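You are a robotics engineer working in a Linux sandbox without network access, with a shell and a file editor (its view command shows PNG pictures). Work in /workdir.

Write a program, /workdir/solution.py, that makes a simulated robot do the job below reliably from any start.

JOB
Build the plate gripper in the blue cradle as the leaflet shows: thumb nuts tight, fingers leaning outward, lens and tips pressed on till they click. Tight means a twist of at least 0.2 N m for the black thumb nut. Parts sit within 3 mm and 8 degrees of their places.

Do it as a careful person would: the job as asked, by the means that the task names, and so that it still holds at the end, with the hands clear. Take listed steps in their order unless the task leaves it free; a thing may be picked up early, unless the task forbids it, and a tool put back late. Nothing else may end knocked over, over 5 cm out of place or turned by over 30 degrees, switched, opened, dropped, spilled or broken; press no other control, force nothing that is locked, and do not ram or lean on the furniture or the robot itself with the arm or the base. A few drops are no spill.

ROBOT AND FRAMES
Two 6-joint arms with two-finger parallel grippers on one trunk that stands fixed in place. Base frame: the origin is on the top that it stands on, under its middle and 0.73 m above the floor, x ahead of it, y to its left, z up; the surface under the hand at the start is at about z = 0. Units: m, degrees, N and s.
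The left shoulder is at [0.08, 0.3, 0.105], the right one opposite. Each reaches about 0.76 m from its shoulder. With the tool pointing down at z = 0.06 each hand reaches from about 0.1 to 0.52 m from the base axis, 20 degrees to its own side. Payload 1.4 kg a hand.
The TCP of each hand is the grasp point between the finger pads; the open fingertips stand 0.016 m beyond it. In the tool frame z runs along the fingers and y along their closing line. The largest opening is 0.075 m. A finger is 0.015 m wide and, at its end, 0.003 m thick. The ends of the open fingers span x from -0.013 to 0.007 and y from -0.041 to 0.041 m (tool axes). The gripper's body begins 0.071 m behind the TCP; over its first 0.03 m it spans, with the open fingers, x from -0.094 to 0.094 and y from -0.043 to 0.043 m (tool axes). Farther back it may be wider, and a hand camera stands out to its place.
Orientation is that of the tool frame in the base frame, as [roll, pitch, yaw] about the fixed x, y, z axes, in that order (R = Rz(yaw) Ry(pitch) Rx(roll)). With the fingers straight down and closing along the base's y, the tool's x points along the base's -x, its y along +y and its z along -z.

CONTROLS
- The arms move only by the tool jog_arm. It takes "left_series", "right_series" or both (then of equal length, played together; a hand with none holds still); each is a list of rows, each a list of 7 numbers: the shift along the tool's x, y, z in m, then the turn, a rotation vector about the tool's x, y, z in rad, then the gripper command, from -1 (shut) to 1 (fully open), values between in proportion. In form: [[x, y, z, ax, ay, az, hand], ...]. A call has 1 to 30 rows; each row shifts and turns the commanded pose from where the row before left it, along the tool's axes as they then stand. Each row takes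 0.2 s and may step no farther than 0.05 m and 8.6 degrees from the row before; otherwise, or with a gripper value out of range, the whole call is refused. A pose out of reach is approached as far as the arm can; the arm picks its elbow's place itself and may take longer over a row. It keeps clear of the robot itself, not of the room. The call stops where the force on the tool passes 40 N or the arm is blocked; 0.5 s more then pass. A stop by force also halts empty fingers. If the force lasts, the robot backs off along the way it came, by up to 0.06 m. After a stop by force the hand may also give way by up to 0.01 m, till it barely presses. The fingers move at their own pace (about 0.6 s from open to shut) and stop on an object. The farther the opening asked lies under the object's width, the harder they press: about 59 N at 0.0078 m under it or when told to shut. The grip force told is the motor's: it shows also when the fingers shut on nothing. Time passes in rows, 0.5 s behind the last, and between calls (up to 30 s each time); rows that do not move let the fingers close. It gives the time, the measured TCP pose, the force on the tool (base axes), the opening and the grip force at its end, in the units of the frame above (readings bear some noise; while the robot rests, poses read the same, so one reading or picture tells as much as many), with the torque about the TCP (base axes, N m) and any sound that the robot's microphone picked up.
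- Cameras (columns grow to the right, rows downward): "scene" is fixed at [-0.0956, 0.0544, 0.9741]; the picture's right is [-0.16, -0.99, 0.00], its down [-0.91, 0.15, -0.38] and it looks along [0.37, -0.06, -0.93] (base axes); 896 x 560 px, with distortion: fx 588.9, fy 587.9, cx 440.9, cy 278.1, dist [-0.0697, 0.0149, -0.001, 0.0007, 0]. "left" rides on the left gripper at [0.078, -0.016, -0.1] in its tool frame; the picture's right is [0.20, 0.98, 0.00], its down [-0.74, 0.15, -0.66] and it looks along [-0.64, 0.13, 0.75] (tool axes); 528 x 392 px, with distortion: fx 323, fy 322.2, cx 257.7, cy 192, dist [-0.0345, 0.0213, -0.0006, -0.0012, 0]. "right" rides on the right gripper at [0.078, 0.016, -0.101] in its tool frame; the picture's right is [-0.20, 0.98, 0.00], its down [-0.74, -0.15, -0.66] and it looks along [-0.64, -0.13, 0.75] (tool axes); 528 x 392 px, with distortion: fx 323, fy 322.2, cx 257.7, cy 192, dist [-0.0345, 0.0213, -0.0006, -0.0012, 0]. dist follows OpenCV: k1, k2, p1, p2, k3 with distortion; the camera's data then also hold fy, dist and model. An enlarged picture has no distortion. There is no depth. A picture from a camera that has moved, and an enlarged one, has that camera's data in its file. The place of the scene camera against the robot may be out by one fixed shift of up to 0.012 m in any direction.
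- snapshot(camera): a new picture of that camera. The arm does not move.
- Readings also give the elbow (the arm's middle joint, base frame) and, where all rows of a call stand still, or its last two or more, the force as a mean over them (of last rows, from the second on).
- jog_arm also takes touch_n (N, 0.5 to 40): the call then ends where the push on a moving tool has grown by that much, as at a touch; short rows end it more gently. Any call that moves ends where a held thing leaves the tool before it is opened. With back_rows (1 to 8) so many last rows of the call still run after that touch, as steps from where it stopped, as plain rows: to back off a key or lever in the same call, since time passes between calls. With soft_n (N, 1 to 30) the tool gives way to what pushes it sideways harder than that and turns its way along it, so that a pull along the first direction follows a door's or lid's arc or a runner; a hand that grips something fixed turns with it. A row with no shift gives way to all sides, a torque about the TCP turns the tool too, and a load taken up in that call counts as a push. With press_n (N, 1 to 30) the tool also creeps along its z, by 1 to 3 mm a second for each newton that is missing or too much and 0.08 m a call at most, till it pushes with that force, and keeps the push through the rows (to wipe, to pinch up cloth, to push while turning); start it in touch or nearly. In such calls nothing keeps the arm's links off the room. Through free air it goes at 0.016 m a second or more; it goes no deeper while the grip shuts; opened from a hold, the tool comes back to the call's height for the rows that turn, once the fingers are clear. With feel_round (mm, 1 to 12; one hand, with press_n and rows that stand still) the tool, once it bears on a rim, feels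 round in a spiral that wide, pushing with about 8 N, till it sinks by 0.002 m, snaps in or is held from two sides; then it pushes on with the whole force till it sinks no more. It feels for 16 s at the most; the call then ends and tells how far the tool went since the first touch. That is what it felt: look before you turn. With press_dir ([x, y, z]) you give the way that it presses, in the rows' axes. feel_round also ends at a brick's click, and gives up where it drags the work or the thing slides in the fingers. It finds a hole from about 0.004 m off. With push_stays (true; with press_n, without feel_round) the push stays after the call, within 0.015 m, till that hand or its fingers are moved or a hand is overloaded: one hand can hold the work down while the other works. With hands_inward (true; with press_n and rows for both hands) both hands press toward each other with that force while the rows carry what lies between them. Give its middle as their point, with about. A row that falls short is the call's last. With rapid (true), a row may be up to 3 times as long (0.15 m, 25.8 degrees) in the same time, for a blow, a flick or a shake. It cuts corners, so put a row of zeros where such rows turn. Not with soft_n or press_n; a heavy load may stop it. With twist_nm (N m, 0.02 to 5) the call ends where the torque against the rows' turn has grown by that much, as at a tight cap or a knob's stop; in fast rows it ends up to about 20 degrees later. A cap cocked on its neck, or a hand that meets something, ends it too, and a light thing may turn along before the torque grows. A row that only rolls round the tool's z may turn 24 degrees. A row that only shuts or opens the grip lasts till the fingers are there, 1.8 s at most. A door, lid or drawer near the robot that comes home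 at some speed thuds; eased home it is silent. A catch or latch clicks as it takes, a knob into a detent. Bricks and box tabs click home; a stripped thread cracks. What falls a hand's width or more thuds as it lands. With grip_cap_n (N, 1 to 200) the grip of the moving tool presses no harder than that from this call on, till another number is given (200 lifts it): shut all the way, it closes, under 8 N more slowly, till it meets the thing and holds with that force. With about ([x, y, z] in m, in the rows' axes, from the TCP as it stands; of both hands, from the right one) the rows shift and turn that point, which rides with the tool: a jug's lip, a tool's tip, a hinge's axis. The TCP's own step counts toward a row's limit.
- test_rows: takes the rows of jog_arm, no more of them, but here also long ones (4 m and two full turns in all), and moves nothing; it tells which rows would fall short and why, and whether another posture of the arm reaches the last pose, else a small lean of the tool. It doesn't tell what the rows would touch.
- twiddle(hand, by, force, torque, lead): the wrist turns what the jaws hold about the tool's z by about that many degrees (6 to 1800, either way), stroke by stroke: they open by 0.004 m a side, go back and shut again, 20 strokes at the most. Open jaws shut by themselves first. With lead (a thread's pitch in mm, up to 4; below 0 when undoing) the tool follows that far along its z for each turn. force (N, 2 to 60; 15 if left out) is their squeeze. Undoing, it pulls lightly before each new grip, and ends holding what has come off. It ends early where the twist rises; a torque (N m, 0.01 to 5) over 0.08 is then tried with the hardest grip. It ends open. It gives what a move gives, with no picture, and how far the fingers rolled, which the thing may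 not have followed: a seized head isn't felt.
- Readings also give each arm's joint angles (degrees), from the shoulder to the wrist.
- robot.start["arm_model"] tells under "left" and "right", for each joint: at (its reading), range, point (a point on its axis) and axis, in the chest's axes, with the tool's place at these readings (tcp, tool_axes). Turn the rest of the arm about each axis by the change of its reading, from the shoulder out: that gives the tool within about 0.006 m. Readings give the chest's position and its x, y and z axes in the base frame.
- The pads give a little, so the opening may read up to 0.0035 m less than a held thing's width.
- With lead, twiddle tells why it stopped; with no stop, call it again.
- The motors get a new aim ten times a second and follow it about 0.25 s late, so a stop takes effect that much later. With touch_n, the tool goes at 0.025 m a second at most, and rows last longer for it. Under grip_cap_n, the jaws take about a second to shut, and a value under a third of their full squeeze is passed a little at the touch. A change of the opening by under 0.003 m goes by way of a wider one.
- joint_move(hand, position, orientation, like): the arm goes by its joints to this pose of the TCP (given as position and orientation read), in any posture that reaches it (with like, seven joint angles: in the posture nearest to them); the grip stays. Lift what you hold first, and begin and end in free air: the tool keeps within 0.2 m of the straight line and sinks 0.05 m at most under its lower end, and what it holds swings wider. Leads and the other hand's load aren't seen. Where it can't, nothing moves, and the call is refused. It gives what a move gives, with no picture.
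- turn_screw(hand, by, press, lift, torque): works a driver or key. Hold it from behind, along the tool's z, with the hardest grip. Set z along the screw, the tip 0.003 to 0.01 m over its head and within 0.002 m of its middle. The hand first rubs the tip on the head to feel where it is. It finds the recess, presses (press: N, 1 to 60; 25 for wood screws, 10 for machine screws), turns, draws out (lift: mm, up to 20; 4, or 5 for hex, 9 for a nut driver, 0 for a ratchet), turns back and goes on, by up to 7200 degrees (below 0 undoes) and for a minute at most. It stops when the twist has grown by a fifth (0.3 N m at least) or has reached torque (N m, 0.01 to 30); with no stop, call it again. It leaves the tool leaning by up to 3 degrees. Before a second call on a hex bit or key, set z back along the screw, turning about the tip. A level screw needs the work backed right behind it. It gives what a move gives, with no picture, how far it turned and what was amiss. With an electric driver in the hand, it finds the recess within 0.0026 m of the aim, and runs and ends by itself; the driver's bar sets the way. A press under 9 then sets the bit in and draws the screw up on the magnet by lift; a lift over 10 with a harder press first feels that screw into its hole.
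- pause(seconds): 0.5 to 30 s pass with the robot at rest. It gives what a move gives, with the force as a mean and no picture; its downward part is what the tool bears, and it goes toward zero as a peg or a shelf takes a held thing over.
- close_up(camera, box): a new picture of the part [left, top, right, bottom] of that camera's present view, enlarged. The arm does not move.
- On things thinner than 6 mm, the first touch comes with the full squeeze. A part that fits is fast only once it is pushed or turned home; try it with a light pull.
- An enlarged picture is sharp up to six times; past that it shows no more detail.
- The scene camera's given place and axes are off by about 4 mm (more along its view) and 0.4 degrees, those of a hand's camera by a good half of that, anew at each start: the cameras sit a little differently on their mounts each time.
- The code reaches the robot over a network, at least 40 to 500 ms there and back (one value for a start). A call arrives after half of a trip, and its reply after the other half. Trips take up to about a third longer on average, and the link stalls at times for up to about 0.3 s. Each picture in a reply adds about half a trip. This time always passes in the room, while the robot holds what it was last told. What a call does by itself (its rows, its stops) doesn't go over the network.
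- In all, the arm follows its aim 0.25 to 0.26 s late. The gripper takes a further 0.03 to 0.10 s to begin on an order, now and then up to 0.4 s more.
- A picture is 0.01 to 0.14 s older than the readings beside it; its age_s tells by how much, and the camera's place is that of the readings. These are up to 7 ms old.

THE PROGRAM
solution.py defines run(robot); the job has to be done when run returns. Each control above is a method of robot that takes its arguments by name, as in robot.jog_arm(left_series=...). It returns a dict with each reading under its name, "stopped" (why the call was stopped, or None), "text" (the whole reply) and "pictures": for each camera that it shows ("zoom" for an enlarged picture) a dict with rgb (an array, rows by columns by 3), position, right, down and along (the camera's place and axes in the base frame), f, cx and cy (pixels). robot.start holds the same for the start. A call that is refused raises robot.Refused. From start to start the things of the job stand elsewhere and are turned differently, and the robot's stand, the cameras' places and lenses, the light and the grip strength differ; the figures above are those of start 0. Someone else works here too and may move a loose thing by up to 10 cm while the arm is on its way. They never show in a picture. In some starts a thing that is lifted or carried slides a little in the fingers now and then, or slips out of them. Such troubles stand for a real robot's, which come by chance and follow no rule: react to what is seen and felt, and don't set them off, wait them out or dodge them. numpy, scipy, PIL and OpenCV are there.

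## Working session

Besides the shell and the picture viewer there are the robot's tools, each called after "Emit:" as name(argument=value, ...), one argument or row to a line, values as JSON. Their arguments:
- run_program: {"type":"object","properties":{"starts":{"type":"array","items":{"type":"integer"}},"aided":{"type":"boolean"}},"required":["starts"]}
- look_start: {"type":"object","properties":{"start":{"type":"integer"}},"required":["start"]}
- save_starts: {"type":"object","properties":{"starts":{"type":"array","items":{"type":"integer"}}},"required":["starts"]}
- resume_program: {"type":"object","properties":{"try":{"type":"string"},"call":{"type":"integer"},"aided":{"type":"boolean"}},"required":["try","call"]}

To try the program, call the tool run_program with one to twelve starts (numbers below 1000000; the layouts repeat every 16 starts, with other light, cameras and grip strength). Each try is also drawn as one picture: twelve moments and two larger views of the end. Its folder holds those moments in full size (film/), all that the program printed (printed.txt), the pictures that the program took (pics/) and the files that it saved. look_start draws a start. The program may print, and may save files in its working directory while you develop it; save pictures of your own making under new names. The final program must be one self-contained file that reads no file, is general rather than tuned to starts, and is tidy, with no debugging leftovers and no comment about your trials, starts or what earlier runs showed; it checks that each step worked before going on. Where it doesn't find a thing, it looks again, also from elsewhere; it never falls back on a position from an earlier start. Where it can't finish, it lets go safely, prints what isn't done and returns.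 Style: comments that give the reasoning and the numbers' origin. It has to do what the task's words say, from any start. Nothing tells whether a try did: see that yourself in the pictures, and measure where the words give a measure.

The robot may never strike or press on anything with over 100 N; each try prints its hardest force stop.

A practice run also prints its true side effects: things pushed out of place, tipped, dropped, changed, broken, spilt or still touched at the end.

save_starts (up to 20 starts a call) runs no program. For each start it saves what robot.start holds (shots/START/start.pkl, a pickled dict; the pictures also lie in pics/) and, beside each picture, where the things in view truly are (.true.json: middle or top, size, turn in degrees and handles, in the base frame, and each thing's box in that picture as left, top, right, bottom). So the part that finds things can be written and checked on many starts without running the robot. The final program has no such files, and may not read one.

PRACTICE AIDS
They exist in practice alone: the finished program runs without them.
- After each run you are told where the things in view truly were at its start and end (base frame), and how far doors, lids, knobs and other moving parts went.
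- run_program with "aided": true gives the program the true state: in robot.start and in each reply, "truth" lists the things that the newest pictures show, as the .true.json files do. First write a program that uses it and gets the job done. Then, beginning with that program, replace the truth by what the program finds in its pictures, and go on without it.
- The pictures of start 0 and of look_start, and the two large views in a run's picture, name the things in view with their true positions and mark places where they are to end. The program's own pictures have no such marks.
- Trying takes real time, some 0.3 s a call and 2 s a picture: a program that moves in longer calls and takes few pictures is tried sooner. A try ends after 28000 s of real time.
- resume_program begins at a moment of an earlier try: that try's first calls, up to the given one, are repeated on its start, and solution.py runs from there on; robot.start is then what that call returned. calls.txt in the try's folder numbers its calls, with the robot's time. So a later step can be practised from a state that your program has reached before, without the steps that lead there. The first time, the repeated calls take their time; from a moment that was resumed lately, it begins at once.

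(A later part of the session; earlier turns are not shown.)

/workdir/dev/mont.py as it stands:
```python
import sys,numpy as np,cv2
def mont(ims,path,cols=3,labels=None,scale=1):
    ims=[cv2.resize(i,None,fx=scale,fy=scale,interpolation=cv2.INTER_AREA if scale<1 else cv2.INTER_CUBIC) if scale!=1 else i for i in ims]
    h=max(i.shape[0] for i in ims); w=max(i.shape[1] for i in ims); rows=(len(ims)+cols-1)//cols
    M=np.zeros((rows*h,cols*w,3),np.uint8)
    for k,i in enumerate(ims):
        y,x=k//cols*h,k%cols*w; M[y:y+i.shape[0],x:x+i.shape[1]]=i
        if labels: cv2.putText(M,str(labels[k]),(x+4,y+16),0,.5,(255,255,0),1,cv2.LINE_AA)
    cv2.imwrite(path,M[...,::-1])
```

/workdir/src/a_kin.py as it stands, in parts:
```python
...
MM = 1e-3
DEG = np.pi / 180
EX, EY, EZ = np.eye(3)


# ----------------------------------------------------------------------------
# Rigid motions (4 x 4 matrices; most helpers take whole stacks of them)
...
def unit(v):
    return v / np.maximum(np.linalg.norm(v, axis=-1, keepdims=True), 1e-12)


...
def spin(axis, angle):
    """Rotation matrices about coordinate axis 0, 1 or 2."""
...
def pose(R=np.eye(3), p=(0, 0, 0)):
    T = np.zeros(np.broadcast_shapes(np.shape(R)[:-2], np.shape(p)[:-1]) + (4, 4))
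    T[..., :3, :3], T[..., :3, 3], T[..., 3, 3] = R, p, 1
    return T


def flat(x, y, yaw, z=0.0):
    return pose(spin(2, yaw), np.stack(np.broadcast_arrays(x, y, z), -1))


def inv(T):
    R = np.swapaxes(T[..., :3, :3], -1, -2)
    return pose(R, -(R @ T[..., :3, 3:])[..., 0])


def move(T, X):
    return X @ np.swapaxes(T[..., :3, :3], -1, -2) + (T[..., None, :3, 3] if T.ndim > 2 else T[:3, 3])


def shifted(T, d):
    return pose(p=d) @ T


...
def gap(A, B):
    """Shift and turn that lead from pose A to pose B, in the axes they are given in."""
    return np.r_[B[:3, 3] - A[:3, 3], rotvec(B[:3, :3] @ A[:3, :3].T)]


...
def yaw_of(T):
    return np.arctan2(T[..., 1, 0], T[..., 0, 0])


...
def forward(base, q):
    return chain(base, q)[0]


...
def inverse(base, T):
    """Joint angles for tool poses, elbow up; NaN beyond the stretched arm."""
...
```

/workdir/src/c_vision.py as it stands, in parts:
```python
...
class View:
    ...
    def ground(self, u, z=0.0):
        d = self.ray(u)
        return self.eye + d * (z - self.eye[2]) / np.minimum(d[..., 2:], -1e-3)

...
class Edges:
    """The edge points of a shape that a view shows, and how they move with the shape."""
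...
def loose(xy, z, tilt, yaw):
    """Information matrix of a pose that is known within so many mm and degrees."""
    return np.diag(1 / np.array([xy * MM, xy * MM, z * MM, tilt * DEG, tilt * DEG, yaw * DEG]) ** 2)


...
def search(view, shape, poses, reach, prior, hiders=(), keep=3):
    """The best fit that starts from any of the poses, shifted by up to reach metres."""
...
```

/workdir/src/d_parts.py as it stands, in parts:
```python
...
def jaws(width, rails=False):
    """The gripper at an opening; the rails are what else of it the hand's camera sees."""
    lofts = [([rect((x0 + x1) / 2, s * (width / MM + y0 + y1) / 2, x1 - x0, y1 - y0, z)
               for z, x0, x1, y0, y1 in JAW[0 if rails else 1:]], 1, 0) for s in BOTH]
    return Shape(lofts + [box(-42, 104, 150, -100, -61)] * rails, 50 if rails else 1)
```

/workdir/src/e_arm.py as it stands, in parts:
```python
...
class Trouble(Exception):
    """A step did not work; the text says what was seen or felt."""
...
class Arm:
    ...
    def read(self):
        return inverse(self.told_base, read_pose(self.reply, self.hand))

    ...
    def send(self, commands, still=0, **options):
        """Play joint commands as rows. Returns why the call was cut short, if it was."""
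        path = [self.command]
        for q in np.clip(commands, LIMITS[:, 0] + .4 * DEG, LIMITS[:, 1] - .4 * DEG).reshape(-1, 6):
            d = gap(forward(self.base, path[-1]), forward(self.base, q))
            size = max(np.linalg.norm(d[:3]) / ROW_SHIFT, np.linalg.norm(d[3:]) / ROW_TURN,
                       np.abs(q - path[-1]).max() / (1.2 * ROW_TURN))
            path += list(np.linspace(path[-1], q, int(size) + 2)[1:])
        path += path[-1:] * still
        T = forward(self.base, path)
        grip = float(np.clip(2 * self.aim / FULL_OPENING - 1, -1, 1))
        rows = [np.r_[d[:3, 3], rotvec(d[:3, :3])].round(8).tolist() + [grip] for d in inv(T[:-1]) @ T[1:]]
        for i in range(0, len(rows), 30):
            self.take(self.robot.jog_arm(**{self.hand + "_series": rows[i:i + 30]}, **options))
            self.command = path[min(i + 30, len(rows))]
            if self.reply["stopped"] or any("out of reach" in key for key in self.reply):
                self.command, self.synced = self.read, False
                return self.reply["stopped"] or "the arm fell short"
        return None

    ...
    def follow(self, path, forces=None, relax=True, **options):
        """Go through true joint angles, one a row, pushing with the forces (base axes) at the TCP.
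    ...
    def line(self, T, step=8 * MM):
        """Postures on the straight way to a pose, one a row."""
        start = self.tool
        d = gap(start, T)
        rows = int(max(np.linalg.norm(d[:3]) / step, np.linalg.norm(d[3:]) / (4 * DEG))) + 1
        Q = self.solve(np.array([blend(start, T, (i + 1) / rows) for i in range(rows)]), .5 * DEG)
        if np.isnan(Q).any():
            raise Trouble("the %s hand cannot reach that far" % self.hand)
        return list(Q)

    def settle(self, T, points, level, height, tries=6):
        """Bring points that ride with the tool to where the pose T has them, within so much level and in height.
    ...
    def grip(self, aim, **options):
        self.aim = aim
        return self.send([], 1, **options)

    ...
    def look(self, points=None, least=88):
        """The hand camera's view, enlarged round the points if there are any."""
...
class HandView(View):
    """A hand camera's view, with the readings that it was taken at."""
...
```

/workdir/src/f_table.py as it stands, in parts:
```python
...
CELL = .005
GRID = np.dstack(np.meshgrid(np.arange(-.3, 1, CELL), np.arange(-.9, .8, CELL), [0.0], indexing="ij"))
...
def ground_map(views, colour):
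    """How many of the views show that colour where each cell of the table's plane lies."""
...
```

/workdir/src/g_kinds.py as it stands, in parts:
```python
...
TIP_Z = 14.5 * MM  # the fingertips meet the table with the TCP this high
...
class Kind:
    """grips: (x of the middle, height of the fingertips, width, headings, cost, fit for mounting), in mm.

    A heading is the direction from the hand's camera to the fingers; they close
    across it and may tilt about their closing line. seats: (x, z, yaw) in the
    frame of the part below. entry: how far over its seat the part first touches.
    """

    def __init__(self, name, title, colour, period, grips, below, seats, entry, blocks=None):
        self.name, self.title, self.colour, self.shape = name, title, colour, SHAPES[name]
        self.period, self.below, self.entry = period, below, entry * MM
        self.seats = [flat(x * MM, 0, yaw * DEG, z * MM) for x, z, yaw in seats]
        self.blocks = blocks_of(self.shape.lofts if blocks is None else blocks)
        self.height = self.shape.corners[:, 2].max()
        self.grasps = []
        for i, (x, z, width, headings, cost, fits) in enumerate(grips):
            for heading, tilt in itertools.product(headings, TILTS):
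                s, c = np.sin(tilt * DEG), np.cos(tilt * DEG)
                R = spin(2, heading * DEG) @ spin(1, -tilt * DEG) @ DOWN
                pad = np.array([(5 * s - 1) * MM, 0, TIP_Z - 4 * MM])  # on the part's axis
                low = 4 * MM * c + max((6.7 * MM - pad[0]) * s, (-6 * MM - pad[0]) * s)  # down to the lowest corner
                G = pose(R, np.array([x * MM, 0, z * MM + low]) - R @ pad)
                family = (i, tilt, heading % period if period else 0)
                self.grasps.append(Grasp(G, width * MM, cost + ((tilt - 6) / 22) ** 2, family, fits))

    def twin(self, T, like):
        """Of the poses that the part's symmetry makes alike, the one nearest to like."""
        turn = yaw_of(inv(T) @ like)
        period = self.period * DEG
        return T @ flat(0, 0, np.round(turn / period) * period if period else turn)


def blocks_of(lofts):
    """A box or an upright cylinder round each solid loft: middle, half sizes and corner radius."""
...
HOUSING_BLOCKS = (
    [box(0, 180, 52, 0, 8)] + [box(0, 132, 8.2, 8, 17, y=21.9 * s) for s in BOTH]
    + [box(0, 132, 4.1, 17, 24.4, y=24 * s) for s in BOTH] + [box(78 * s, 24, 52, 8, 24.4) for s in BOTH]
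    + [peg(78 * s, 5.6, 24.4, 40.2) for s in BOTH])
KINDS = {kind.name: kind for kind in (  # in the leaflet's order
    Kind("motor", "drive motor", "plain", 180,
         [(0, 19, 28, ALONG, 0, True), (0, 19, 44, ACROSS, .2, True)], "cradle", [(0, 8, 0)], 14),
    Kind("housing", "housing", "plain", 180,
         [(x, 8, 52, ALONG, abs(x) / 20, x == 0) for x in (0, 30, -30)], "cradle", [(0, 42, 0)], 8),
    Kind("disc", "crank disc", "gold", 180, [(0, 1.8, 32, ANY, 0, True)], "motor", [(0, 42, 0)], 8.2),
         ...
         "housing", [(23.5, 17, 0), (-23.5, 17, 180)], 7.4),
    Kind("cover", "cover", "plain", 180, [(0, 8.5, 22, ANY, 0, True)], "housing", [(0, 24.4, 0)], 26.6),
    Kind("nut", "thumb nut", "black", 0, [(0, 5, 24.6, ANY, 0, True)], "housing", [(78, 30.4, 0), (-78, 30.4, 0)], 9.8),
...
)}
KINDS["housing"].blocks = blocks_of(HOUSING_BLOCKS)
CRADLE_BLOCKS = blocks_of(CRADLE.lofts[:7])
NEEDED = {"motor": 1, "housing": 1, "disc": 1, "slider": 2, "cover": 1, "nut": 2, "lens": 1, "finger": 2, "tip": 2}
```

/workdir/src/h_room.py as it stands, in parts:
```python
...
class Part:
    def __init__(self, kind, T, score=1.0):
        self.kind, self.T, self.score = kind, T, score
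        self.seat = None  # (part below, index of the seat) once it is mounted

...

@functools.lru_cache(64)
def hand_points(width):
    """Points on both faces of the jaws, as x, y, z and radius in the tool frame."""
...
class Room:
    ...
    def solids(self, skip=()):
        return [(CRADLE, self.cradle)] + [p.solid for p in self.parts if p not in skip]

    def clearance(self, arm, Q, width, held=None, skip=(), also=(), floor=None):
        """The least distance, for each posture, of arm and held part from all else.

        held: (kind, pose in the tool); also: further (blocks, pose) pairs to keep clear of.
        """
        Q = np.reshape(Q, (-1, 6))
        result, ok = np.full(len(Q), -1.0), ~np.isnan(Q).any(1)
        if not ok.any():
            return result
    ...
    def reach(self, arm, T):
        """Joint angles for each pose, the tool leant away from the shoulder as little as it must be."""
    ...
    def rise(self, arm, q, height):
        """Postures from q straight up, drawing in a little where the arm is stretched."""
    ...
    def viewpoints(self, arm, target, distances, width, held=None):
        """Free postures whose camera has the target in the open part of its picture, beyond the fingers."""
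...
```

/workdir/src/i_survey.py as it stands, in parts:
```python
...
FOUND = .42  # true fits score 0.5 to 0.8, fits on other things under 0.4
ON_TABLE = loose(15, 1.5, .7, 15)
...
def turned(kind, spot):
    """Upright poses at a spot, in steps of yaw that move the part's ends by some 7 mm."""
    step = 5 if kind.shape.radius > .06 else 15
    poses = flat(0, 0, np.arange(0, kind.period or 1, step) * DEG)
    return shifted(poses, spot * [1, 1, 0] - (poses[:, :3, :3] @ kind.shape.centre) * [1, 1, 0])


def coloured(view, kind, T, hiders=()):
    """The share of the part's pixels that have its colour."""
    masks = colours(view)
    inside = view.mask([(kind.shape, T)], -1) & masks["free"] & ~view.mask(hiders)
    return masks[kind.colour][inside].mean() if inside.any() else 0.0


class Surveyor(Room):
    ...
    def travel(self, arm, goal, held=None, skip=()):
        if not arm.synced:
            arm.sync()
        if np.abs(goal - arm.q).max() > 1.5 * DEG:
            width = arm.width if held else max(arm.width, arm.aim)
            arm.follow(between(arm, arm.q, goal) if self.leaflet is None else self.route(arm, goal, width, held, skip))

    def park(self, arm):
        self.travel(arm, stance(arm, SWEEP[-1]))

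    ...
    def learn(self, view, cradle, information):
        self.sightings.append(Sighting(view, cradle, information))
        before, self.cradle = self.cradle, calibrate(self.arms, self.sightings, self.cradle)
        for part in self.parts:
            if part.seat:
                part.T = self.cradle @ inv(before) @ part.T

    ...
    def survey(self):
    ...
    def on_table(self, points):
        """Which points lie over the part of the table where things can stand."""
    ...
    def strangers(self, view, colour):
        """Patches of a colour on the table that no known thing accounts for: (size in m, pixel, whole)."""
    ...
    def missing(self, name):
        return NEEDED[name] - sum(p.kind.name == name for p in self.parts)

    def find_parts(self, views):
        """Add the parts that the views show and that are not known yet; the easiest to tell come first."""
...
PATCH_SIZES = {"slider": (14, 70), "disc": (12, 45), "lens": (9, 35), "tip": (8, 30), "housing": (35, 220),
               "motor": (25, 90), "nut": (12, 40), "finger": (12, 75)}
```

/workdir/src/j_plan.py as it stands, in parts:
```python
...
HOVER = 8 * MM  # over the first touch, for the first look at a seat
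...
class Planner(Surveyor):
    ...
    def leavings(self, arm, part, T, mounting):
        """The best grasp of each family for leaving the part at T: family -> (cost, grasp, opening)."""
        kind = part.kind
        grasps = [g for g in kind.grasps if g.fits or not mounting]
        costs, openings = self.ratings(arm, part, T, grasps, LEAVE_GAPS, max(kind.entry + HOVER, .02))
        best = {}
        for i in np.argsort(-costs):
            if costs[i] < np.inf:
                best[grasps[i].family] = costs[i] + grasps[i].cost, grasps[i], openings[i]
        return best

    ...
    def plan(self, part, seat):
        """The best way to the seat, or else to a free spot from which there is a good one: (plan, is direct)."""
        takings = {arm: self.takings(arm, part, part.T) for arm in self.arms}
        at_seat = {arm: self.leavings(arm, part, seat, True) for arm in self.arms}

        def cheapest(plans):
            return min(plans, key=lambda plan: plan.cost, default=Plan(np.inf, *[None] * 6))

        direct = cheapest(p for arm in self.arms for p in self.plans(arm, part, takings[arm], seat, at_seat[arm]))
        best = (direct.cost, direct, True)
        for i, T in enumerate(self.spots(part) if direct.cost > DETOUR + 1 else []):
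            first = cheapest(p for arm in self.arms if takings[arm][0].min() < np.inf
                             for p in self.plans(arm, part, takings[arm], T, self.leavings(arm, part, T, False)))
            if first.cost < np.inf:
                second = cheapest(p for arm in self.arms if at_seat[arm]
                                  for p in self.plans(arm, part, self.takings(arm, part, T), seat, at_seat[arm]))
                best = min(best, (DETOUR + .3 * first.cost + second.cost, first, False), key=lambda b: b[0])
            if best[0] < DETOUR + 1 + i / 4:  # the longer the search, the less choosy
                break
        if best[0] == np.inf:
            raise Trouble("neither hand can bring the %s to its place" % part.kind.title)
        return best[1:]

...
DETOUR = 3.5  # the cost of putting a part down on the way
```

```bash
cd /workdir/src; python - <<'E'
s=open('g_kinds.py').read()
s=s.replace('''    frame of the part below. entry: how far over its seat the part first touches.
''','''    frame of the part below. entry and clear: how far over its seat the part's
    close fit begins, and where it is clear of all that is below.
''')
s=s.replace("seats, entry, blocks=None):","seats, entry, clear=0):")
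s=s.replace("self.period, self.below, self.entry = period, below, entry * MM","self.period, self.below, self.entry, self.clear = period, below, entry * MM, max(entry, clear) * MM")
s=s.replace('''        self.blocks = blocks_of(self.shape.lofts if blocks is None else blocks)
        self.height = self.shape.corners[:, 2].max()
''','''        self.blocks = blocks_of(HOUSING_BLOCKS if name == "housing" else self.shape.lofts)
        self.height = self.shape.corners[:, 2].max()
        self.ends = np.outer(BOTH, EX) * self.shape.corners[:, 0].max() * (.7 if period else 0)
''')
s=s.replace('''"cradle", [(0, 42, 0)], 8),''','''"cradle", [(0, 42, 0)], 7.2, 16.2),''')
s=s.replace('''[(0, 24.4, 0)], 26.6),''','''[(0, 24.4, 0)], 15.8, 26.6),''')
s=s.replace('''KINDS["housing"].blocks = blocks_of(HOUSING_BLOCKS)
''','')
open('g_kinds.py','w').write(s)
s=open('j_plan.py').read()
s=s.replace("max(kind.entry + HOVER, .02)","max(kind.clear + HOVER, .02)")
s=s.replace('''        best = (direct.cost, direct, True)
        for i, T in enumerate(self.spots(part) if direct.cost > DETOUR + 1 else []):''','''        best = (direct.cost, direct, True)
        enough = DETOUR + 1 + min([way[0] for ways in at_seat.values() for way in ways.values()], default=np.inf)
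        for i, T in enumerate(self.spots(part) if direct.cost > enough else []):''')
s=s.replace("if best[0] < DETOUR + 1 + i / 4:","if best[0] < enough + i / 4:")
open('j_plan.py','w').write(s)
s=open('h_room.py').read()
s=s.replace("self.seat = None  # (part below, index of the seat) once it is mounted","self.seat = None  # once it is mounted")
s=s.replace('''@functools.lru_cache(64)
def hand_points''','''class Seat:
    """A place for a part on the part below, or on the cradle."""

    def __init__(self, below, offset):
        self.below, self.offset = below, offset


@functools.lru_cache(64)
def hand_points''')
s=s.replace('''    def clearance(self''','''    def mounted(self):
        return [p for p in self.parts if p.seat]

    def pose_of(self, seat):
        return (seat.below.T if seat.below else self.cradle) @ seat.offset

    def clearance(self''')
open('h_room.py','w').write(s)
s=open('a_kin.py').read()
s=s.replace('''EX, EY, EZ = np.eye(3)
''','''EX, EY, EZ = np.eye(3)
import hook  # build: skip
from hook import log, show, six  # build: skip
''')
open('a_kin.py','w').write(s)
E
cat > k_hand.py <<'E'
from j_plan import *  # build: skip


# ----------------------------------------------------------------------------
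# Finding a part again, taking it up and putting it down
# ----------------------------------------------------------------------------

STILL_THERE = .33  # the score that confirms a part where it is expected
LOOK_HEIGHT = .045  # from here the camera sees past the jaws to what they will take


def level(T, z=0.0):
    return flat(T[0, 3], T[1, 3], yaw_of(T), z)


def around(shape, T, margin):
    """Points that frame a shape in a picture."""
    return (move(T, shape.corners[::3])[:, None] + margin * np.r_[np.eye(3), -np.eye(3)]).reshape(-1, 3)


class Load:
    """A part in a hand. H is its pose in the tool frame; score is how well it fitted there."""

    def __init__(self, arm, part, H, score):
        self.arm, self.part, self.kind, self.H, self.score = arm, part, part.kind, H, score

    @property
    def T(self):
        return self.arm.tool @ self.H


class Handler(Planner):
    load = None

    def use(self, arm):
        for other in self.arms:
            if other is not arm:
                self.park(other)

    def go(self, arm, T):
        """Travel to a pose of the tool, or as near to its lean as the arm gets."""
        goal = self.reach(arm, T)[0]
        if np.isnan(goal).any():
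            raise Trouble("the %s hand cannot reach that far" % arm.hand)
        load = self.load
        self.travel(arm, goal, load and (load.kind, load.H), [load.part] if load else [])

    def refresh(self, view):
        """Forget the loose parts that are not where they were, and look for all that are missing."""
        for part in [p for p in self.parts if not p.seat]:
            shape, others = part.kind.shape, self.solids([part])
            if np.linalg.norm(part.T[:3, 3] - view.eye) < .4 and Edges(view, shape, part.T, others).seen > .7:
                T, score, _ = search(view, shape, [part.T], .006, ON_TABLE, others)
                if score < STILL_THERE or coloured(view, part.kind, T, others) < .3:
                    log("gone", part.kind.name, part.T[:3, 3], score, coloured(view, part.kind, T, others))  # build: skip
                    show(view, [(shape, T)], "gone")  # build: skip
                    self.parts.remove(part)
        self.find_parts([view])

    def look_at(self, spot, unlike=()):
        """A wide view of a spot, from the handiest posture whose camera is 8 cm from the places given."""
        options = []
        for arm in self.arms:
            Q = self.viewpoints(arm, spot, (.2, .27, .35), 0)
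            eyes = move(forward(arm.base, Q), arm.mount[:3, 3])[:, 0]
            sight = eyes - spot
            cost = np.abs(Q - arm.q).sum(1) / 8 + np.abs(Q[:, 4]) + 8 * np.linalg.norm(sight, axis=1) - unit(sight)[:, 2]
            for eye in unlike:
                cost += 3 * (np.linalg.norm(eyes - eye, axis=1) < .08)
            options += zip(cost, itertools.repeat(arm), Q)
        for _, arm, q in sorted(options, key=lambda option: option[0])[:3]:
            try:
                self.use(arm)
                arm.aim = 0.0
                self.travel(arm, q)
            except Trouble:
                continue
            self.views.append(arm.look())
            self.refresh(self.views[-1])
            return self.views[-1]

    def hunt(self, kind):
        """Look at patches of the part's colour, then at the table's least seen places, till it is found."""
        visited = []
        low, high = PATCH_SIZES[kind.name if kind.name != "cover" else "housing"]
        for _ in range(16):
            if any(p.kind is kind and not p.seat for p in self.parts):
                return
            spots = [view.ground(u, kind.height / 2) for view in self.views[::-1]
                     for size, u, _ in self.strangers(view, kind.colour) if low / 2 < size / MM < high]
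            spots = [s for s in spots if all(np.linalg.norm(s - v) > .04 for v in visited)]
            unseen = (ground_map(self.views, "table") == 0) & self.on_table(GRID)
            for v in visited:
                unseen &= np.linalg.norm(GRID - v, axis=2) > .06
            unseen = cv2.GaussianBlur(unseen.astype(np.float32), (0, 0), .04 / CELL)
            visited.append(spots[0] if spots else GRID[np.unravel_index(unseen.argmax(), unseen.shape)])
            log("hunt", kind.name, visited[-1], len(spots))  # build: skip
            self.look_at(visited[-1])
        raise Trouble("a %s is not to be found" % kind.title)

    def locate(self, arm, part):
        """Measure a part on the table in a close-up; False if it is not there."""
        kind, others = part.kind, self.solids([part])
        view = arm.look(around(kind.shape, part.T, .008))
        poses = [level(part.T)] + list(turned(kind, move(part.T, kind.shape.centre))) * bool(kind.period)
        T, score, _ = search(view, kind.shape, poses, .01, loose(10, .8, .3, 10), others)
        log("locate", kind.name, six(gap(part.T, kind.twin(T, part.T))), score)  # build: skip
        show(view, [(kind.shape, T)], "locate")  # build: skip
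        if score > STILL_THERE:
            part.T = kind.twin(level(T, T[2, 3]), part.T)
        return score > STILL_THERE

    def take(self, plan):
        """Grip the part. False if it was not where the plan had it."""
        arm, part, kind, G = plan.arm, plan.part, plan.part.kind, plan.grasp.G
        planned = part.T
        self.use(arm)
        arm.aim = plan.opening
        self.go(arm, shifted(planned @ G, max(LOOK_HEIGHT, kind.height + .004) * EZ))
        self.refresh(arm.look())
        if part in self.parts and not self.locate(arm, part):
            self.parts.remove(part)
        if part not in self.parts or np.abs(move(part.T, kind.ends) - move(planned, kind.ends)).max() > .004:
            return False
        goal = part.T @ G
        over = kind.height + .004 - (goal[2, 3] - TIP_Z)
        arm.follow(arm.line(shifted(goal, over * EZ)))
        arm.settle(shifted(goal, over * EZ), np.zeros((1, 3)), (plan.opening - plan.grasp.width) / 4, .003, 3)
        arm.follow(arm.line(shifted(goal, .001 * EZ), 5 * MM))
        arm.settle(goal, move(inv(G), kind.ends + G[2, 3] * EZ), 1.2 * MM, .8 * MM, 4)
        log("at grasp", six(gap(goal, arm.tool)), arm.force)  # build: skip
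        if arm.tool[2, 3] - goal[2, 3] > .003:
            raise Trouble("the jaws came down on something beside the %s" % kind.title)
        H = inv(arm.tool) @ part.T
        H = shifted(H, -move(H, G[:3, 3])[1] * EY)  # the jaws bring it to their middle
        arm.grip(0.0)
        log("gripped", arm.width / MM, plan.grasp.width / MM, arm.reply[arm.hand + "_finger_force"])  # build: skip
        if not -.005 < arm.width - plan.grasp.width < .003:
            raise Trouble("the jaws closed to %.0f mm on the %s" % (arm.width / MM, kind.title))
        view = arm.look(around(kind.shape, arm.tool @ H, .004))
        T, score, _ = fit([view], kind.shape, view.tool @ H, loose(1, .5, .7, 2), (8, 5, 3, 2, 1.3, .9), self.solids([part]))
        log("in hand", six(gap(view.tool @ H, T)), score)  # build: skip
        show(view, [(kind.shape, T), (jaws(round(arm.width, 4)), view.tool)], "hand")  # build: skip
        self.load = Load(arm, part, inv(view.tool) @ T, score)
        return True

    def watch_load(self, views, hiders):
        """Measure the part in the hand again: it may have slid, or swung about the closing line."""
        load, tool = self.load, views[0].tool
        shape, before = load.kind.shape, tool @ load.H
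        T, score, _ = fit(views, shape, before, loose(.4, .4, .7, 1), hiders=hiders)
        if score < .85 * load.score or np.abs(move(T, shape.corners) - move(before, shape.corners)).max() > .8 * MM:
            for down, swing in itertools.product((0, .002, .005), (0, -5, 5, -12, 12)):
                start = shifted(tool @ pose(spin(1, swing * DEG)) @ load.H, -down * EZ)
                other, better, _ = fit(views, shape, start, loose(2, 3, 5, 3), (8, 5, 3, 2, 1.3, .9), hiders)
                if better > score + .03:
                    T, score = other, better
        log("load", six(gap(before, T)), score, load.score)  # build: skip
        if score < .55 * load.score:
            raise Trouble("the %s has shifted in the jaws" % load.kind.title)
        load.H = inv(tool) @ T

    def let_go(self, opening):
        """Open, and rise till the fingertips are over the part and the camera sees it."""
        arm, part = self.load.arm, self.load.part
        part.T, self.load = self.load.T, None
        arm.grip(opening)
        top = part.T[2, 3] + part.kind.height + .008 - (arm.tool[2, 3] - TIP_Z)
        path = self.rise(arm, arm.q, max(top, .03))
        if path is None:
            raise Trouble("the %s hand cannot rise from the %s" % (arm.hand, part.kind.title))
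        arm.follow(finer(path))

    def set_down(self, plan):
        load, arm = self.load, plan.arm
        self.go(arm, shifted(plan.target, .02 * EZ) @ inv(load.H))
        self.watch_load([arm.look(around(load.kind.shape, load.T, .006))], [])
        arm.follow(arm.line(shifted(plan.target, -.001 * EZ) @ inv(load.H), 3 * MM))
        self.let_go(plan.release)
        plan.part.T = level(plan.part.T)


def finer(path):
    """The path with a posture put in between each two."""
    return [q for a, b in zip(path, path[1:]) for q in ((a + b) / 2, b)]
E
cat > l_build.py <<'E'
from k_hand import *  # build: skip


# ----------------------------------------------------------------------------
# Fitting parts together
# ----------------------------------------------------------------------------

class Builder(Handler):
    def sight_assembly(self, views, guess, prior, hiders):
        """The cradle's pose in the views, from its edges and those of all that is mounted on it."""
        members = [(CRADLE, np.eye(4))] + [(p.kind.shape, inv(self.cradle) @ p.T) for p in self.mounted()]
        return fit(views, members, guess, prior, (5, 2.5, 1.4, .9), hiders)

    def sight_seat(self, views, seat, cradle, hiders):
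        """The seat's pose. The part below has some play, so its own edges have the last word."""
        shift = cradle @ inv(self.cradle)
        if seat.below is None:
            return cradle @ seat.offset
        others = [(shape, shift @ T) for shape, T in self.solids([seat.below])]
        T, score, _ = fit(views, seat.below.kind.shape, shift @ seat.below.T, loose(.4, .15, .5, .7), (3, 2, 1.3, .9),
                          others + hiders)
        log("  below", six(gap(shift @ seat.below.T, T)), score)  # build: skip
        return T @ seat.offset

    def align(self, plan, seat):
        """Bring the load to 2.5 mm over the mouth of its fit, by sight. Returns its pose when seated."""
        load, arm, kind = self.load, plan.arm, self.load.kind
        cradle, prior = self.cradle, loose(2, 2, .5, .5)
        hover = shifted(plan.target, (kind.clear + HOVER) * EZ)
        if kind.shape.radius > .06:  # it would hide what it goes on, so that is first seen from one side
            side = hover[:3, 1] * np.sign(hover[:3, 1] @ (arm.base - hover[:3, 3]))
            self.go(arm, shifted(hover, .055 * side + .015 * EZ) @ inv(load.H))
            view = arm.look()
            cradle, score, information = self.sight_assembly([view], cradle, prior, [(kind.shape, load.T)])
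            log("  aside", six(gap(self.cradle, cradle)), score)  # build: skip
            show(view, [(s, cradle @ inv(self.cradle) @ T) for s, T in self.solids()] + [(kind.shape, load.T)], "aside")  # build: skip
            prior = loose(.4, .4, .15, .15)
        self.go(arm, cradle @ inv(self.cradle) @ hover @ inv(load.H))
        for attempt in range(5):
            frame = np.r_[around(kind.shape, load.T, .006), around(kind.shape, plan.target, .006)]
            views = [arm.look(frame)] + [arm.look() for _ in range(attempt == 0 and kind.shape.radius < .06)]
            self.watch_load(views[:1], [])
            held = [(kind.shape, views[0].tool @ load.H)]
            cradle, score, _ = self.sight_assembly(views, cradle, prior, held)
            log("  assembly", six(gap(self.cradle, cradle)), score)  # build: skip
            if score < .25:
                raise Trouble("the place for the %s is not to be made out" % kind.title)
            prior = loose(.25, .25, .08, .08)
            target = self.sight_seat(views, seat, cradle, held)
            target = kind.twin(level(target, target[2, 3]), plan.target)
            show(views[0], held + [(s, cradle @ inv(self.cradle) @ T) for s, T in self.solids([load.part])], "align")  # build: skip
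            goal = shifted(target, (kind.entry + .0025) * EZ) @ inv(load.H)
            ends = move(load.H, kind.ends)
            log("  off", six(gap(goal @ load.H, load.T)))  # build: skip
            if attempt and arm.settle(goal, ends, .7 * MM, 1.5 * MM, 0):
                break
            if kind.clear > kind.entry and not attempt:
                arm.settle(shifted(goal, (kind.clear - kind.entry) * EZ), ends, 1.2 * MM, 2 * MM, 3)
            arm.settle(goal, ends, .5 * MM, 1.2 * MM)
        return target

    def press(self, forces, sway=0.0):
        """Push straight down from where the load is, a force a row, circling by up to sway, and ease off."""
        load, arm = self.load, self.load.arm
        t = np.arange(len(forces))
        circle = sway * np.minimum(t / 12, 1)[:, None] * np.c_[np.cos(t * .8), np.sin(t * .8), 0 * t]
        path = inverse(arm.base, shifted(arm.tool, circle))
        arm.follow(list(path), -np.outer(forces, EZ), relax=False)
        log("  pressed", six(gap(forward(arm.base, path[0]), arm.tool)), arm.force, arm.sounds)  # build: skip
        arm.follow([arm.q] * 2, -np.outer([forces[-1] / 2, 1], EZ), relax=False)

    def insert(self, target):
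        """Lower the load into its fit; True if it got to its seat."""
        load, arm = self.load, self.load.arm
        arm.follow(arm.line(shifted(target, -.001 * EZ) @ inv(load.H), 1.5 * MM), relax=False)
        log("  lowered", six(gap(target, load.T)), arm.force, arm.sounds)  # build: skip
        if load.T[2, 3] - target[2, 3] > 1.2 * MM:
            self.press([3] + [5] * 23, 2 * MM)
            log("  wiggled", six(gap(target, load.T)), arm.force, arm.sounds)  # build: skip
        if load.T[2, 3] - target[2, 3] < load.kind.entry - 2.5 * MM:
            self.press([3, 6, 6])
            log("  pushed", six(gap(target, load.T)), arm.force, arm.sounds)  # build: skip
        return load.T[2, 3] - target[2, 3] < 1.5 * MM

    def inspect(self, arm, part, seat):
        """Measure a part that was let go on its seat. Returns how far it is over it, or None if it is not on it."""
        kind = part.kind
        views = [arm.look(around(kind.shape, part.T, .008)), arm.look()]
        cradle, score, information = self.sight_assembly(views[1:], self.cradle, loose(2, 2, .5, .5), [part.solid])
        log("  inspect assembly", six(gap(self.cradle, cradle)), score)  # build: skip
        shift = cradle @ inv(self.cradle)
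        expected, others = kind.twin(shift @ self.pose_of(seat), part.T), [(s, shift @ T) for s, T in self.solids([part])]
        fits = [fit(views[:1], kind.shape, shifted(expected, z * EZ), loose(.5, 4, 2, 3), (8, 5, 3, 2, 1.3, .9), others)
                for z in np.linspace(0, kind.entry, 4)]
        T, best, _ = max(fits, key=lambda f: f[1])
        off = gap(expected, T)
        log("  inspect", six(off), best)  # build: skip
        show(views[0], others + [(kind.shape, T)], "inspect")  # build: skip
        part.T = inv(shift) @ level(T, expected[2, 3] if off[2] < 1.5 * MM else T[2, 3])
        part.seat = seat
        if score > FOUND:
            self.learn(views[1], cradle, information)
        return off[2] if best > STILL_THERE else None

    def mount(self, kind, seat):
        for attempt in range(8):
            self.hunt(kind)
            T = self.pose_of(seat)
            part = min((p for p in self.parts if p.kind is kind and not p.seat), key=lambda p: np.linalg.norm(p.T[:3, 3] - T[:3, 3]))
            plan, direct = self.plan(part, T)
            log("plan", kind.name, plan.arm.hand, plan.grasp.family, direct, plan.cost, plan.opening / MM, plan.release / MM)  # build: skip
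            if not self.take(plan):
                continue
            if not direct:
                self.set_down(plan)
                continue
            for _ in range(3):
                target = self.align(plan, seat)
                hook.save(self, "aligned")  # build: skip
                if kind.name in hook.STOP: raise SystemExit  # build: skip
                if self.insert(target):
                    break
                plan.arm.follow(plan.arm.line(shifted(target, (kind.clear + .003) * EZ) @ inv(self.load.H), 3 * MM))
            else:
                raise Trouble("the %s does not go into its place" % kind.title)
            self.let_go(plan.release)
            self.inspect(plan.arm, part, seat)
            return

    def seats(self, kind):
        belows = [None] if kind.below == "cradle" else [p for p in self.mounted() if p.kind.name == kind.below]
        taken = [(p.seat.below, id(p.seat.offset)) for p in self.mounted()]
        return [Seat(below, offset) for below in belows for offset in kind.seats
                if not any(p.kind is kind and p.seat.below is below and np.allclose(p.seat.offset, offset) for p in self.mounted())]

    def build(self):
        for kind in KINDS.values():
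            for seat in self.seats(kind):
                self.mount(kind, seat)
                hook.save(self, kind.name)  # build: skip
E
cd ../dev; cat > hook.py <<'E'
"""development only: logs calls, saves and loads states"""
import pickle,time,os,json,sys,copy,io
import numpy as np, cv2
STOP=(); PROXY=None; SHOW=True; SAVE=True
np.set_printoptions(precision=2,suppress=True,linewidth=200)
class Proxy:
    def __init__(s,robot):
        global PROXY; PROXY=s
        s._r=robot; s.start=robot.start; s.Refused=robot.Refused; s.n=0; s.t=0
    def __getattr__(s,k):
        if k.startswith('_'): raise AttributeError(k)
        f=getattr(s._r,k)
        def g(**a):
            r=f(**a); s.n+=1; s.t=r.get('time_s',s.t)
            if k!='close_up':
                with open('replies.txt','a') as o: o.write(json.dumps([s.n,k,{x:y for x,y in r.items() if x not in('pictures','text','truth')}],default=str)+'\n')
            if r.get('stopped'): log('STOPPED',r['stopped'])
            return r
        return g
def six(x): return np.r_[x[:3]*1e3,np.degrees(x[3:])]
def log(*a):
    t=' '.join('%.2f'%x if isinstance(x,(float,np.floating)) else str(x) for x in a)
    if PROXY is None: print(t); return
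    with open('log.txt','a') as o: o.write('%d %.0f %s\n'%(PROXY.n,PROXY.t,t))
def show(view,things,tag):
    if not SHOW: return
    from c_vision import Edges
    im=cv2.resize((255*(view.rgb/255.)**.7).astype(np.uint8),None,fx=1.5,fy=1.5,interpolation=cv2.INTER_CUBIC)
    for i,th in enumerate(things):
        for p in (Edges(view,*th,[t for t in things if t is not th]).u+.5)*1.5-.5: cv2.circle(im,(int(round(p[0]*8)),int(round(p[1]*8))),6,[(0,255,0),(255,0,255),(0,255,255)][min(i,2)],-1,cv2.LINE_AA,3)
    d='ov' if PROXY else '/workdir/pics/ov'; os.makedirs(d,exist_ok=True); cv2.imwrite('%s/%03d_%s.jpg'%(d,PROXY.n if PROXY else len(os.listdir(d)),tag),im[...,::-1])
class P(pickle.Pickler):
    def persistent_id(s,o):
        n=type(o).__name__
        if n=='Kind': return 'K'+o.name
        if n=='Proxy': return 'P'
    def reducer_override(s,o):
        if type(o).__name__=='HandView': return (remake,(),{k:v for k,v in o.__dict__.items() if k not in('cache','F')},None,None,setview)
        return NotImplemented
def remake():
    from e_arm import HandView
    return HandView.__new__(HandView)
def setview(v,d):
    from c_vision import OPPONENT
    v.__dict__.update(d); v.cache={}; v.F=np.log(v.rgb.astype(np.float32)+25)@OPPONENT
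class U(pickle.Unpickler):
    def persistent_load(s,k):
        from g_kinds import KINDS
        return PROXY if k=='P' else KINDS[k[1:]]
def save(job,name):
    if not SAVE or PROXY is None: return
    with open('s%03d_%s.pkl'%(PROXY.n,name),'wb') as f: P(f).dump(job)
def load(path):
    job=U(open(path,'rb')).load()
    if PROXY: PROXY.n=int(os.path.basename(path)[1:4])
    return job
E
cat > ov.py <<'E'
import sys,glob,cv2,os
from mont import mont
run=glob.glob('/workdir/runs/%s*'%sys.argv[1])[0]; sel=sys.argv[2].split(',')
fs=sorted(glob.glob(run+'/ov/*.jpg')); b=os.path.basename
def ok(f):
    n=int(b(f)[:3]); return any((int(s.split('-')[0])<=n<=int(s.split('-')[-1])) if s[0].isdigit() else s in b(f) for s in sel)
fs=[f for f in fs if ok(f)]; k=len(fs); cols=int(sys.argv[3]) if len(sys.argv)>3 else 2 if k<=4 else 3 if k<=9 else 4
mont([cv2.imread(f)[...,::-1] for f in fs],'/workdir/pics/m0.png',cols,[b(f) for f in fs],scale=min(1,2/cols))
E
cat > /workdir/solution.py <<'E'
import sys; sys.path[:0]=['/workdir/src','/workdir/dev']
from l_build import *
import hook,time,traceback
RESUME=None
hook.STOP=('nut',)
def run(robot):
    r=hook.Proxy(robot); t0=time.time(); c0=time.process_time()
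    try:
        if RESUME: job=hook.load(RESUME)
        else:
            job=Builder(r); job.survey(); hook.save(job,'survey')
        job.build()
    except (Exception,SystemExit): print(traceback.format_exc()[-700:])
    print('calls',r.n,'sim',r.t,'real',round(time.time()-t0),'cpu',round(time.process_time()-c0))
E
cd /workdir; python -c "import solution"
```

```text
(no output)
```

Emit:
run_program(
  starts=[0],
)

```text
start 0: the program ran to its end; ended at 202 s after 72 calls; force stops 0; side effects: none; picture: runs/012_start0/film.png
truly, at the start (base frame, m): drive motor middle [0.193, 0.126, 0.025], turned -164.0 degrees; gripper housing middle [0.323, 0.263, 0.02], turned -22.0 degrees; crank disc middle [0.406, 0.086, 0.008], turned 112.0 degrees; gripper cover middle [0.38, -0.088, 0.014], turned -82.0 degrees; jaw slider middle [0.472, -0.058, 0.017], turned -112.0 degrees; gripper finger middle [0.384, -0.281, 0.032], turned 104.0 degrees; jaw slider middle [0.386, -0.221, 0.017], turned -98.0 degrees; gripper finger middle [0.219, -0.21, 0.032], turned 161.0 degrees; lamp lens middle [0.18, -0.316, 0.009], turned 111.0 degrees; black thumb nut middle [0.322, 0.062, 0.008], turned -141.0 degrees; finger tip middle [0.359, -0.383, 0.009], turned -60.0 degrees; black thumb nut middle [0.441, -0.275, 0.008], turned 70.0 degrees; finger tip middle [0.505, -0.144, 0.009], turned -67.0 degrees; leaflet middle [0.634, -0.12, 0.133], turned -90.0 degrees
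truly, at the end (base frame, m): drive motor middle [0.193, 0.126, 0.025], turned -164.0 degrees; gripper housing middle [0.323, 0.263, 0.02], turned -22.0 degrees; crank disc middle [0.406, 0.086, 0.008], turned 112.0 degrees; gripper cover middle [0.38, -0.088, 0.014], turned -82.0 degrees; jaw slider middle [0.472, -0.058, 0.017], turned -112.0 degrees; gripper finger middle [0.384, -0.281, 0.032], turned 104.0 degrees; jaw slider middle [0.386, -0.221, 0.017], turned -98.0 degrees; lamp lens middle [0.18, -0.316, 0.009], turned 111.0 degrees; finger tip middle [0.359, -0.383, 0.009], turned -60.0 degrees; black thumb nut middle [0.441, -0.275, 0.008], turned 70.0 degrees; finger tip middle [0.505, -0.144, 0.009], turned -67.0 degrees
    return _wrapit(obj, method, *args, **kwds)
    result = getattr(arr, method)(*args, **kwds)
    return um.clip(a, min, max, out=out, **kwargs)
           ~~~~~~~^^^^^^^^^^^^^^^^^^^^^^^^^^^^^^^^
ValueError: operands could not be broadcast together with shapes (0,) (6,) (6,) 

calls 72 sim 202.0 real 275 cpu 47
```

```bash
cd /workdir; sed -i 's/for q in np.clip(commands, LIMITS\[:, 0\] + .4 \* DEG, LIMITS\[:, 1\] - .4 \* DEG).reshape(-1, 6):/for q in np.reshape(commands, (-1, 6)).clip(LIMITS[:, 0] + .4 * DEG, LIMITS[:, 1] - .4 * DEG):/' src/e_arm.py; sed -i 's/print(traceback.format_exc()\[-700:\])/log(traceback.format_exc()); print(traceback.format_exc()[-150:])/' solution.py; cat runs/012_start0/log.txt; ls runs/012_start0; tail -12 runs/012_start0/calls.txt; sed -i "s#^RESUME=.*#RESUME='/workdir/runs/012_start0/s063_survey.pkl'#" solution.py
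```

```text
63 151 plan motor right (0, 16, 0) True 0.81 42.00 35.00
67 189 locate motor [-0.21  2.34  1.88  0.57 -0.15  0.07] 0.73
72 202 at grasp [ 0.36 -1.06  0.31  0.02  0.04  0.09] [-1.3 -3.3 -0.2]
calls.txt
film
film.png
log.txt
ov
pics
printed.txt
replies.txt
s063_survey.pkl
solution.py
61 145.1 s jog_arm
62 145.4 s close_up
63 151.4 s jog_arm
64 188.2 s jog_arm
65 189.4 s jog_arm
66 189.7 s close_up
67 191.4 s close_up
68 194.2 s jog_arm
69 196.1 s jog_arm
70 197.7 s jog_arm
71 200.4 s jog_arm
72 202.0 s jog_arm
```

Emit:
resume_program(
  try="012_start0",
  call=63,
)

```text
start 0: the program ran to its end; ended at 189 s after 18 calls; force stops 0; side effects: grip motor is still touched; picture: runs/013_start0/film.png
truly, at the start (base frame, m): drive motor middle [0.193, 0.126, 0.025], turned -164.0 degrees; gripper housing middle [0.323, 0.263, 0.02], turned -22.0 degrees; crank disc middle [0.406, 0.086, 0.008], turned 112.0 degrees; gripper cover middle [0.38, -0.088, 0.014], turned -82.0 degrees; jaw slider middle [0.472, -0.058, 0.017], turned -112.0 degrees; gripper finger middle [0.384, -0.281, 0.032], turned 104.0 degrees; jaw slider middle [0.386, -0.221, 0.017], turned -98.0 degrees; gripper finger middle [0.219, -0.21, 0.032], turned 161.0 degrees; lamp lens middle [0.18, -0.316, 0.009], turned 111.0 degrees; black thumb nut middle [0.322, 0.062, 0.008], turned -141.0 degrees; finger tip middle [0.359, -0.383, 0.009], turned -60.0 degrees; black thumb nut middle [0.441, -0.275, 0.008], turned 70.0 degrees; finger tip middle [0.505, -0.144, 0.009], turned -67.0 degrees; leaflet middle [0.634, -0.12, 0.133], turned -90.0 degrees
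truly, at the end (base frame, m): drive motor middle [0.29, -0.124, 0.054], turned -90.0 degrees; gripper housing middle [0.323, 0.263, 0.02], turned -22.0 degrees; crank disc middle [0.406, 0.086, 0.008], turned 112.0 degrees; gripper cover middle [0.38, -0.088, 0.014], turned -82.0 degrees; jaw slider middle [0.472, -0.058, 0.017], turned -112.0 degrees; gripper finger middle [0.219, -0.21, 0.032], turned 161.0 degrees; lamp lens middle [0.18, -0.316, 0.009], turned 111.0 degrees; black thumb nut middle [0.322, 0.062, 0.008], turned -141.0 degrees; leaflet middle [0.634, -0.12, 0.133], turned -90.0 degrees
                                   ~~~~~^^^^^^^^^^^^^^^^^^^^^^^^^^^^^^^^^^^^^^^^^^
TypeError: 'numpy.bool' object cannot be interpreted as an integer

calls 81 sim 188.0 real 56 cpu 3
```

```bash
cd /workdir; cat runs/013_start0/log.txt | head -12; sed -i 's/views = \[arm.look(frame)\] + \[arm.look() for _ in range(attempt == 0 and kind.shape.radius < .06)\]/views = [arm.look(frame)] + ([arm.look()] if attempt == 0 and kind.shape.radius < .06 else [])/' src/l_build.py; cd dev; python ov.py 013 0-99
```

```text
63 0 plan motor right (0, 16, 0) True 0.81 42.00 35.00
67 157 locate motor [ 0.45  2.1   1.64  0.61 -0.07 -0.1 ] 0.73
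76 177 at grasp [ 0.2  -0.67  0.22 -0.17 -0.    0.02] [-0.5 -2.3 -0.7]
77 178 gripped 27.60 28.00 59.10
78 178 in hand [ 0.28 -0.86  0.65  0.13 -0.46 -0.62] 0.65
81 188 Traceback (most recent call last):
  File "solution.py", line 12, in run
    job.build()
    ~~~~~~~~~^^
  File "/workdir/src/l_build.py", line 139, in build
    self.mount(kind, seat)
    ~~~~~~~~~~^^^^^^^^^^^^
```

View /workdir/pics/m0.png

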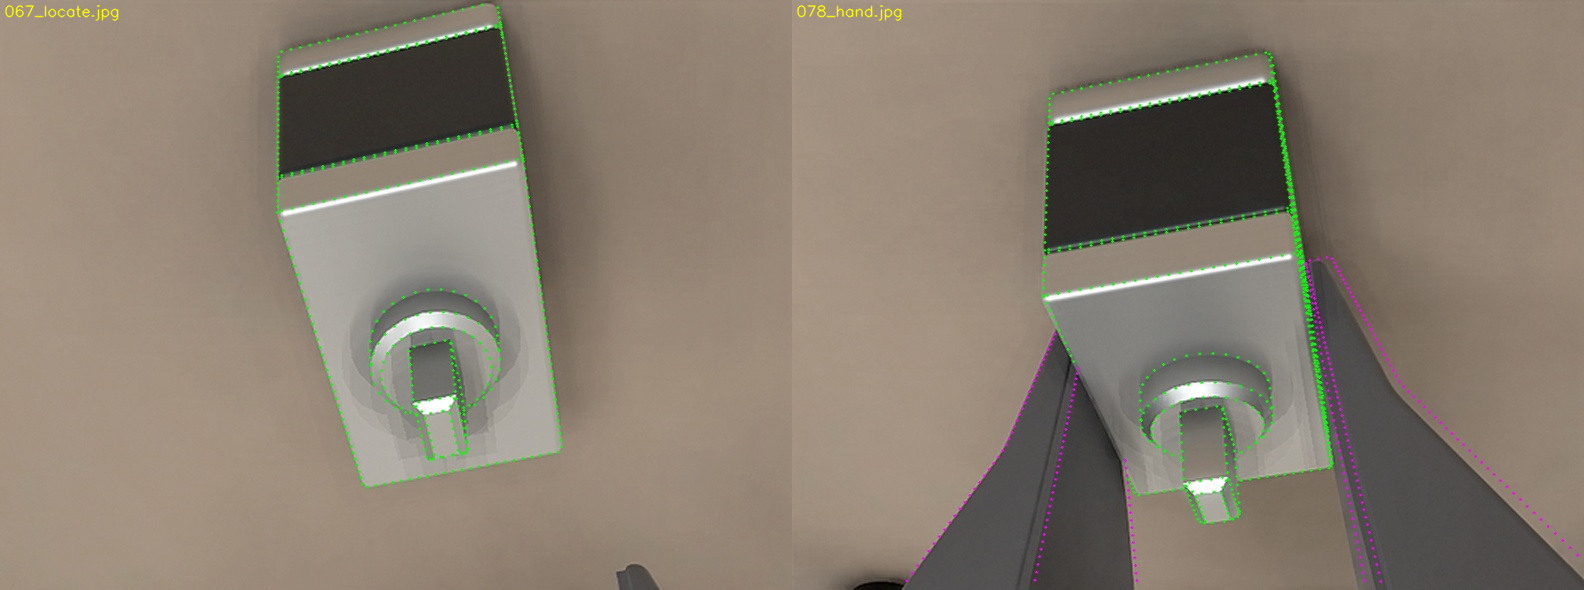

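Emit:
resume_program(
  try="012_start0",
  call=63,
)

```text
start 0: the program ran to its end; ended at 295 s after 79 calls; force stops 0; side effects: grip motor is still touched; picture: runs/014_start0/film.png
truly, at the start (base frame, m): drive motor middle [0.193, 0.126, 0.025], turned -164.0 degrees; gripper housing middle [0.323, 0.263, 0.02], turned -22.0 degrees; crank disc middle [0.406, 0.086, 0.008], turned 112.0 degrees; gripper cover middle [0.38, -0.088, 0.014], turned -82.0 degrees; jaw slider middle [0.472, -0.058, 0.017], turned -112.0 degrees; gripper finger middle [0.384, -0.281, 0.032], turned 104.0 degrees; jaw slider middle [0.386, -0.221, 0.017], turned -98.0 degrees; gripper finger middle [0.219, -0.21, 0.032], turned 161.0 degrees; lamp lens middle [0.18, -0.316, 0.009], turned 111.0 degrees; black thumb nut middle [0.322, 0.062, 0.008], turned -141.0 degrees; finger tip middle [0.359, -0.383, 0.009], turned -60.0 degrees; black thumb nut middle [0.441, -0.275, 0.008], turned 70.0 degrees; finger tip middle [0.505, -0.144, 0.009], turned -67.0 degrees; leaflet middle [0.634, -0.12, 0.133], turned -90.0 degrees
truly, at the end (base frame, m): drive motor middle [0.294, -0.124, 0.049], turned -90.0 degrees; gripper housing middle [0.323, 0.263, 0.02], turned -22.0 degrees; crank disc middle [0.406, 0.086, 0.008], turned 112.0 degrees; gripper cover middle [0.38, -0.088, 0.014], turned -82.0 degrees; jaw slider middle [0.472, -0.058, 0.017], turned -112.0 degrees; gripper finger middle [0.219, -0.21, 0.032], turned 161.0 degrees; lamp lens middle [0.18, -0.316, 0.009], turned 111.0 degrees; black thumb nut middle [0.322, 0.062, 0.008], turned -141.0 degrees; leaflet middle [0.634, -0.12, 0.133], turned -90.0 degrees
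py", line 125, in mount
    raise Trouble("the %s does not go into its place" % kind.title)
e_arm.Trouble: the drive motor does not go into its place

calls 142 sim 295.1 real 217 cpu 7
```

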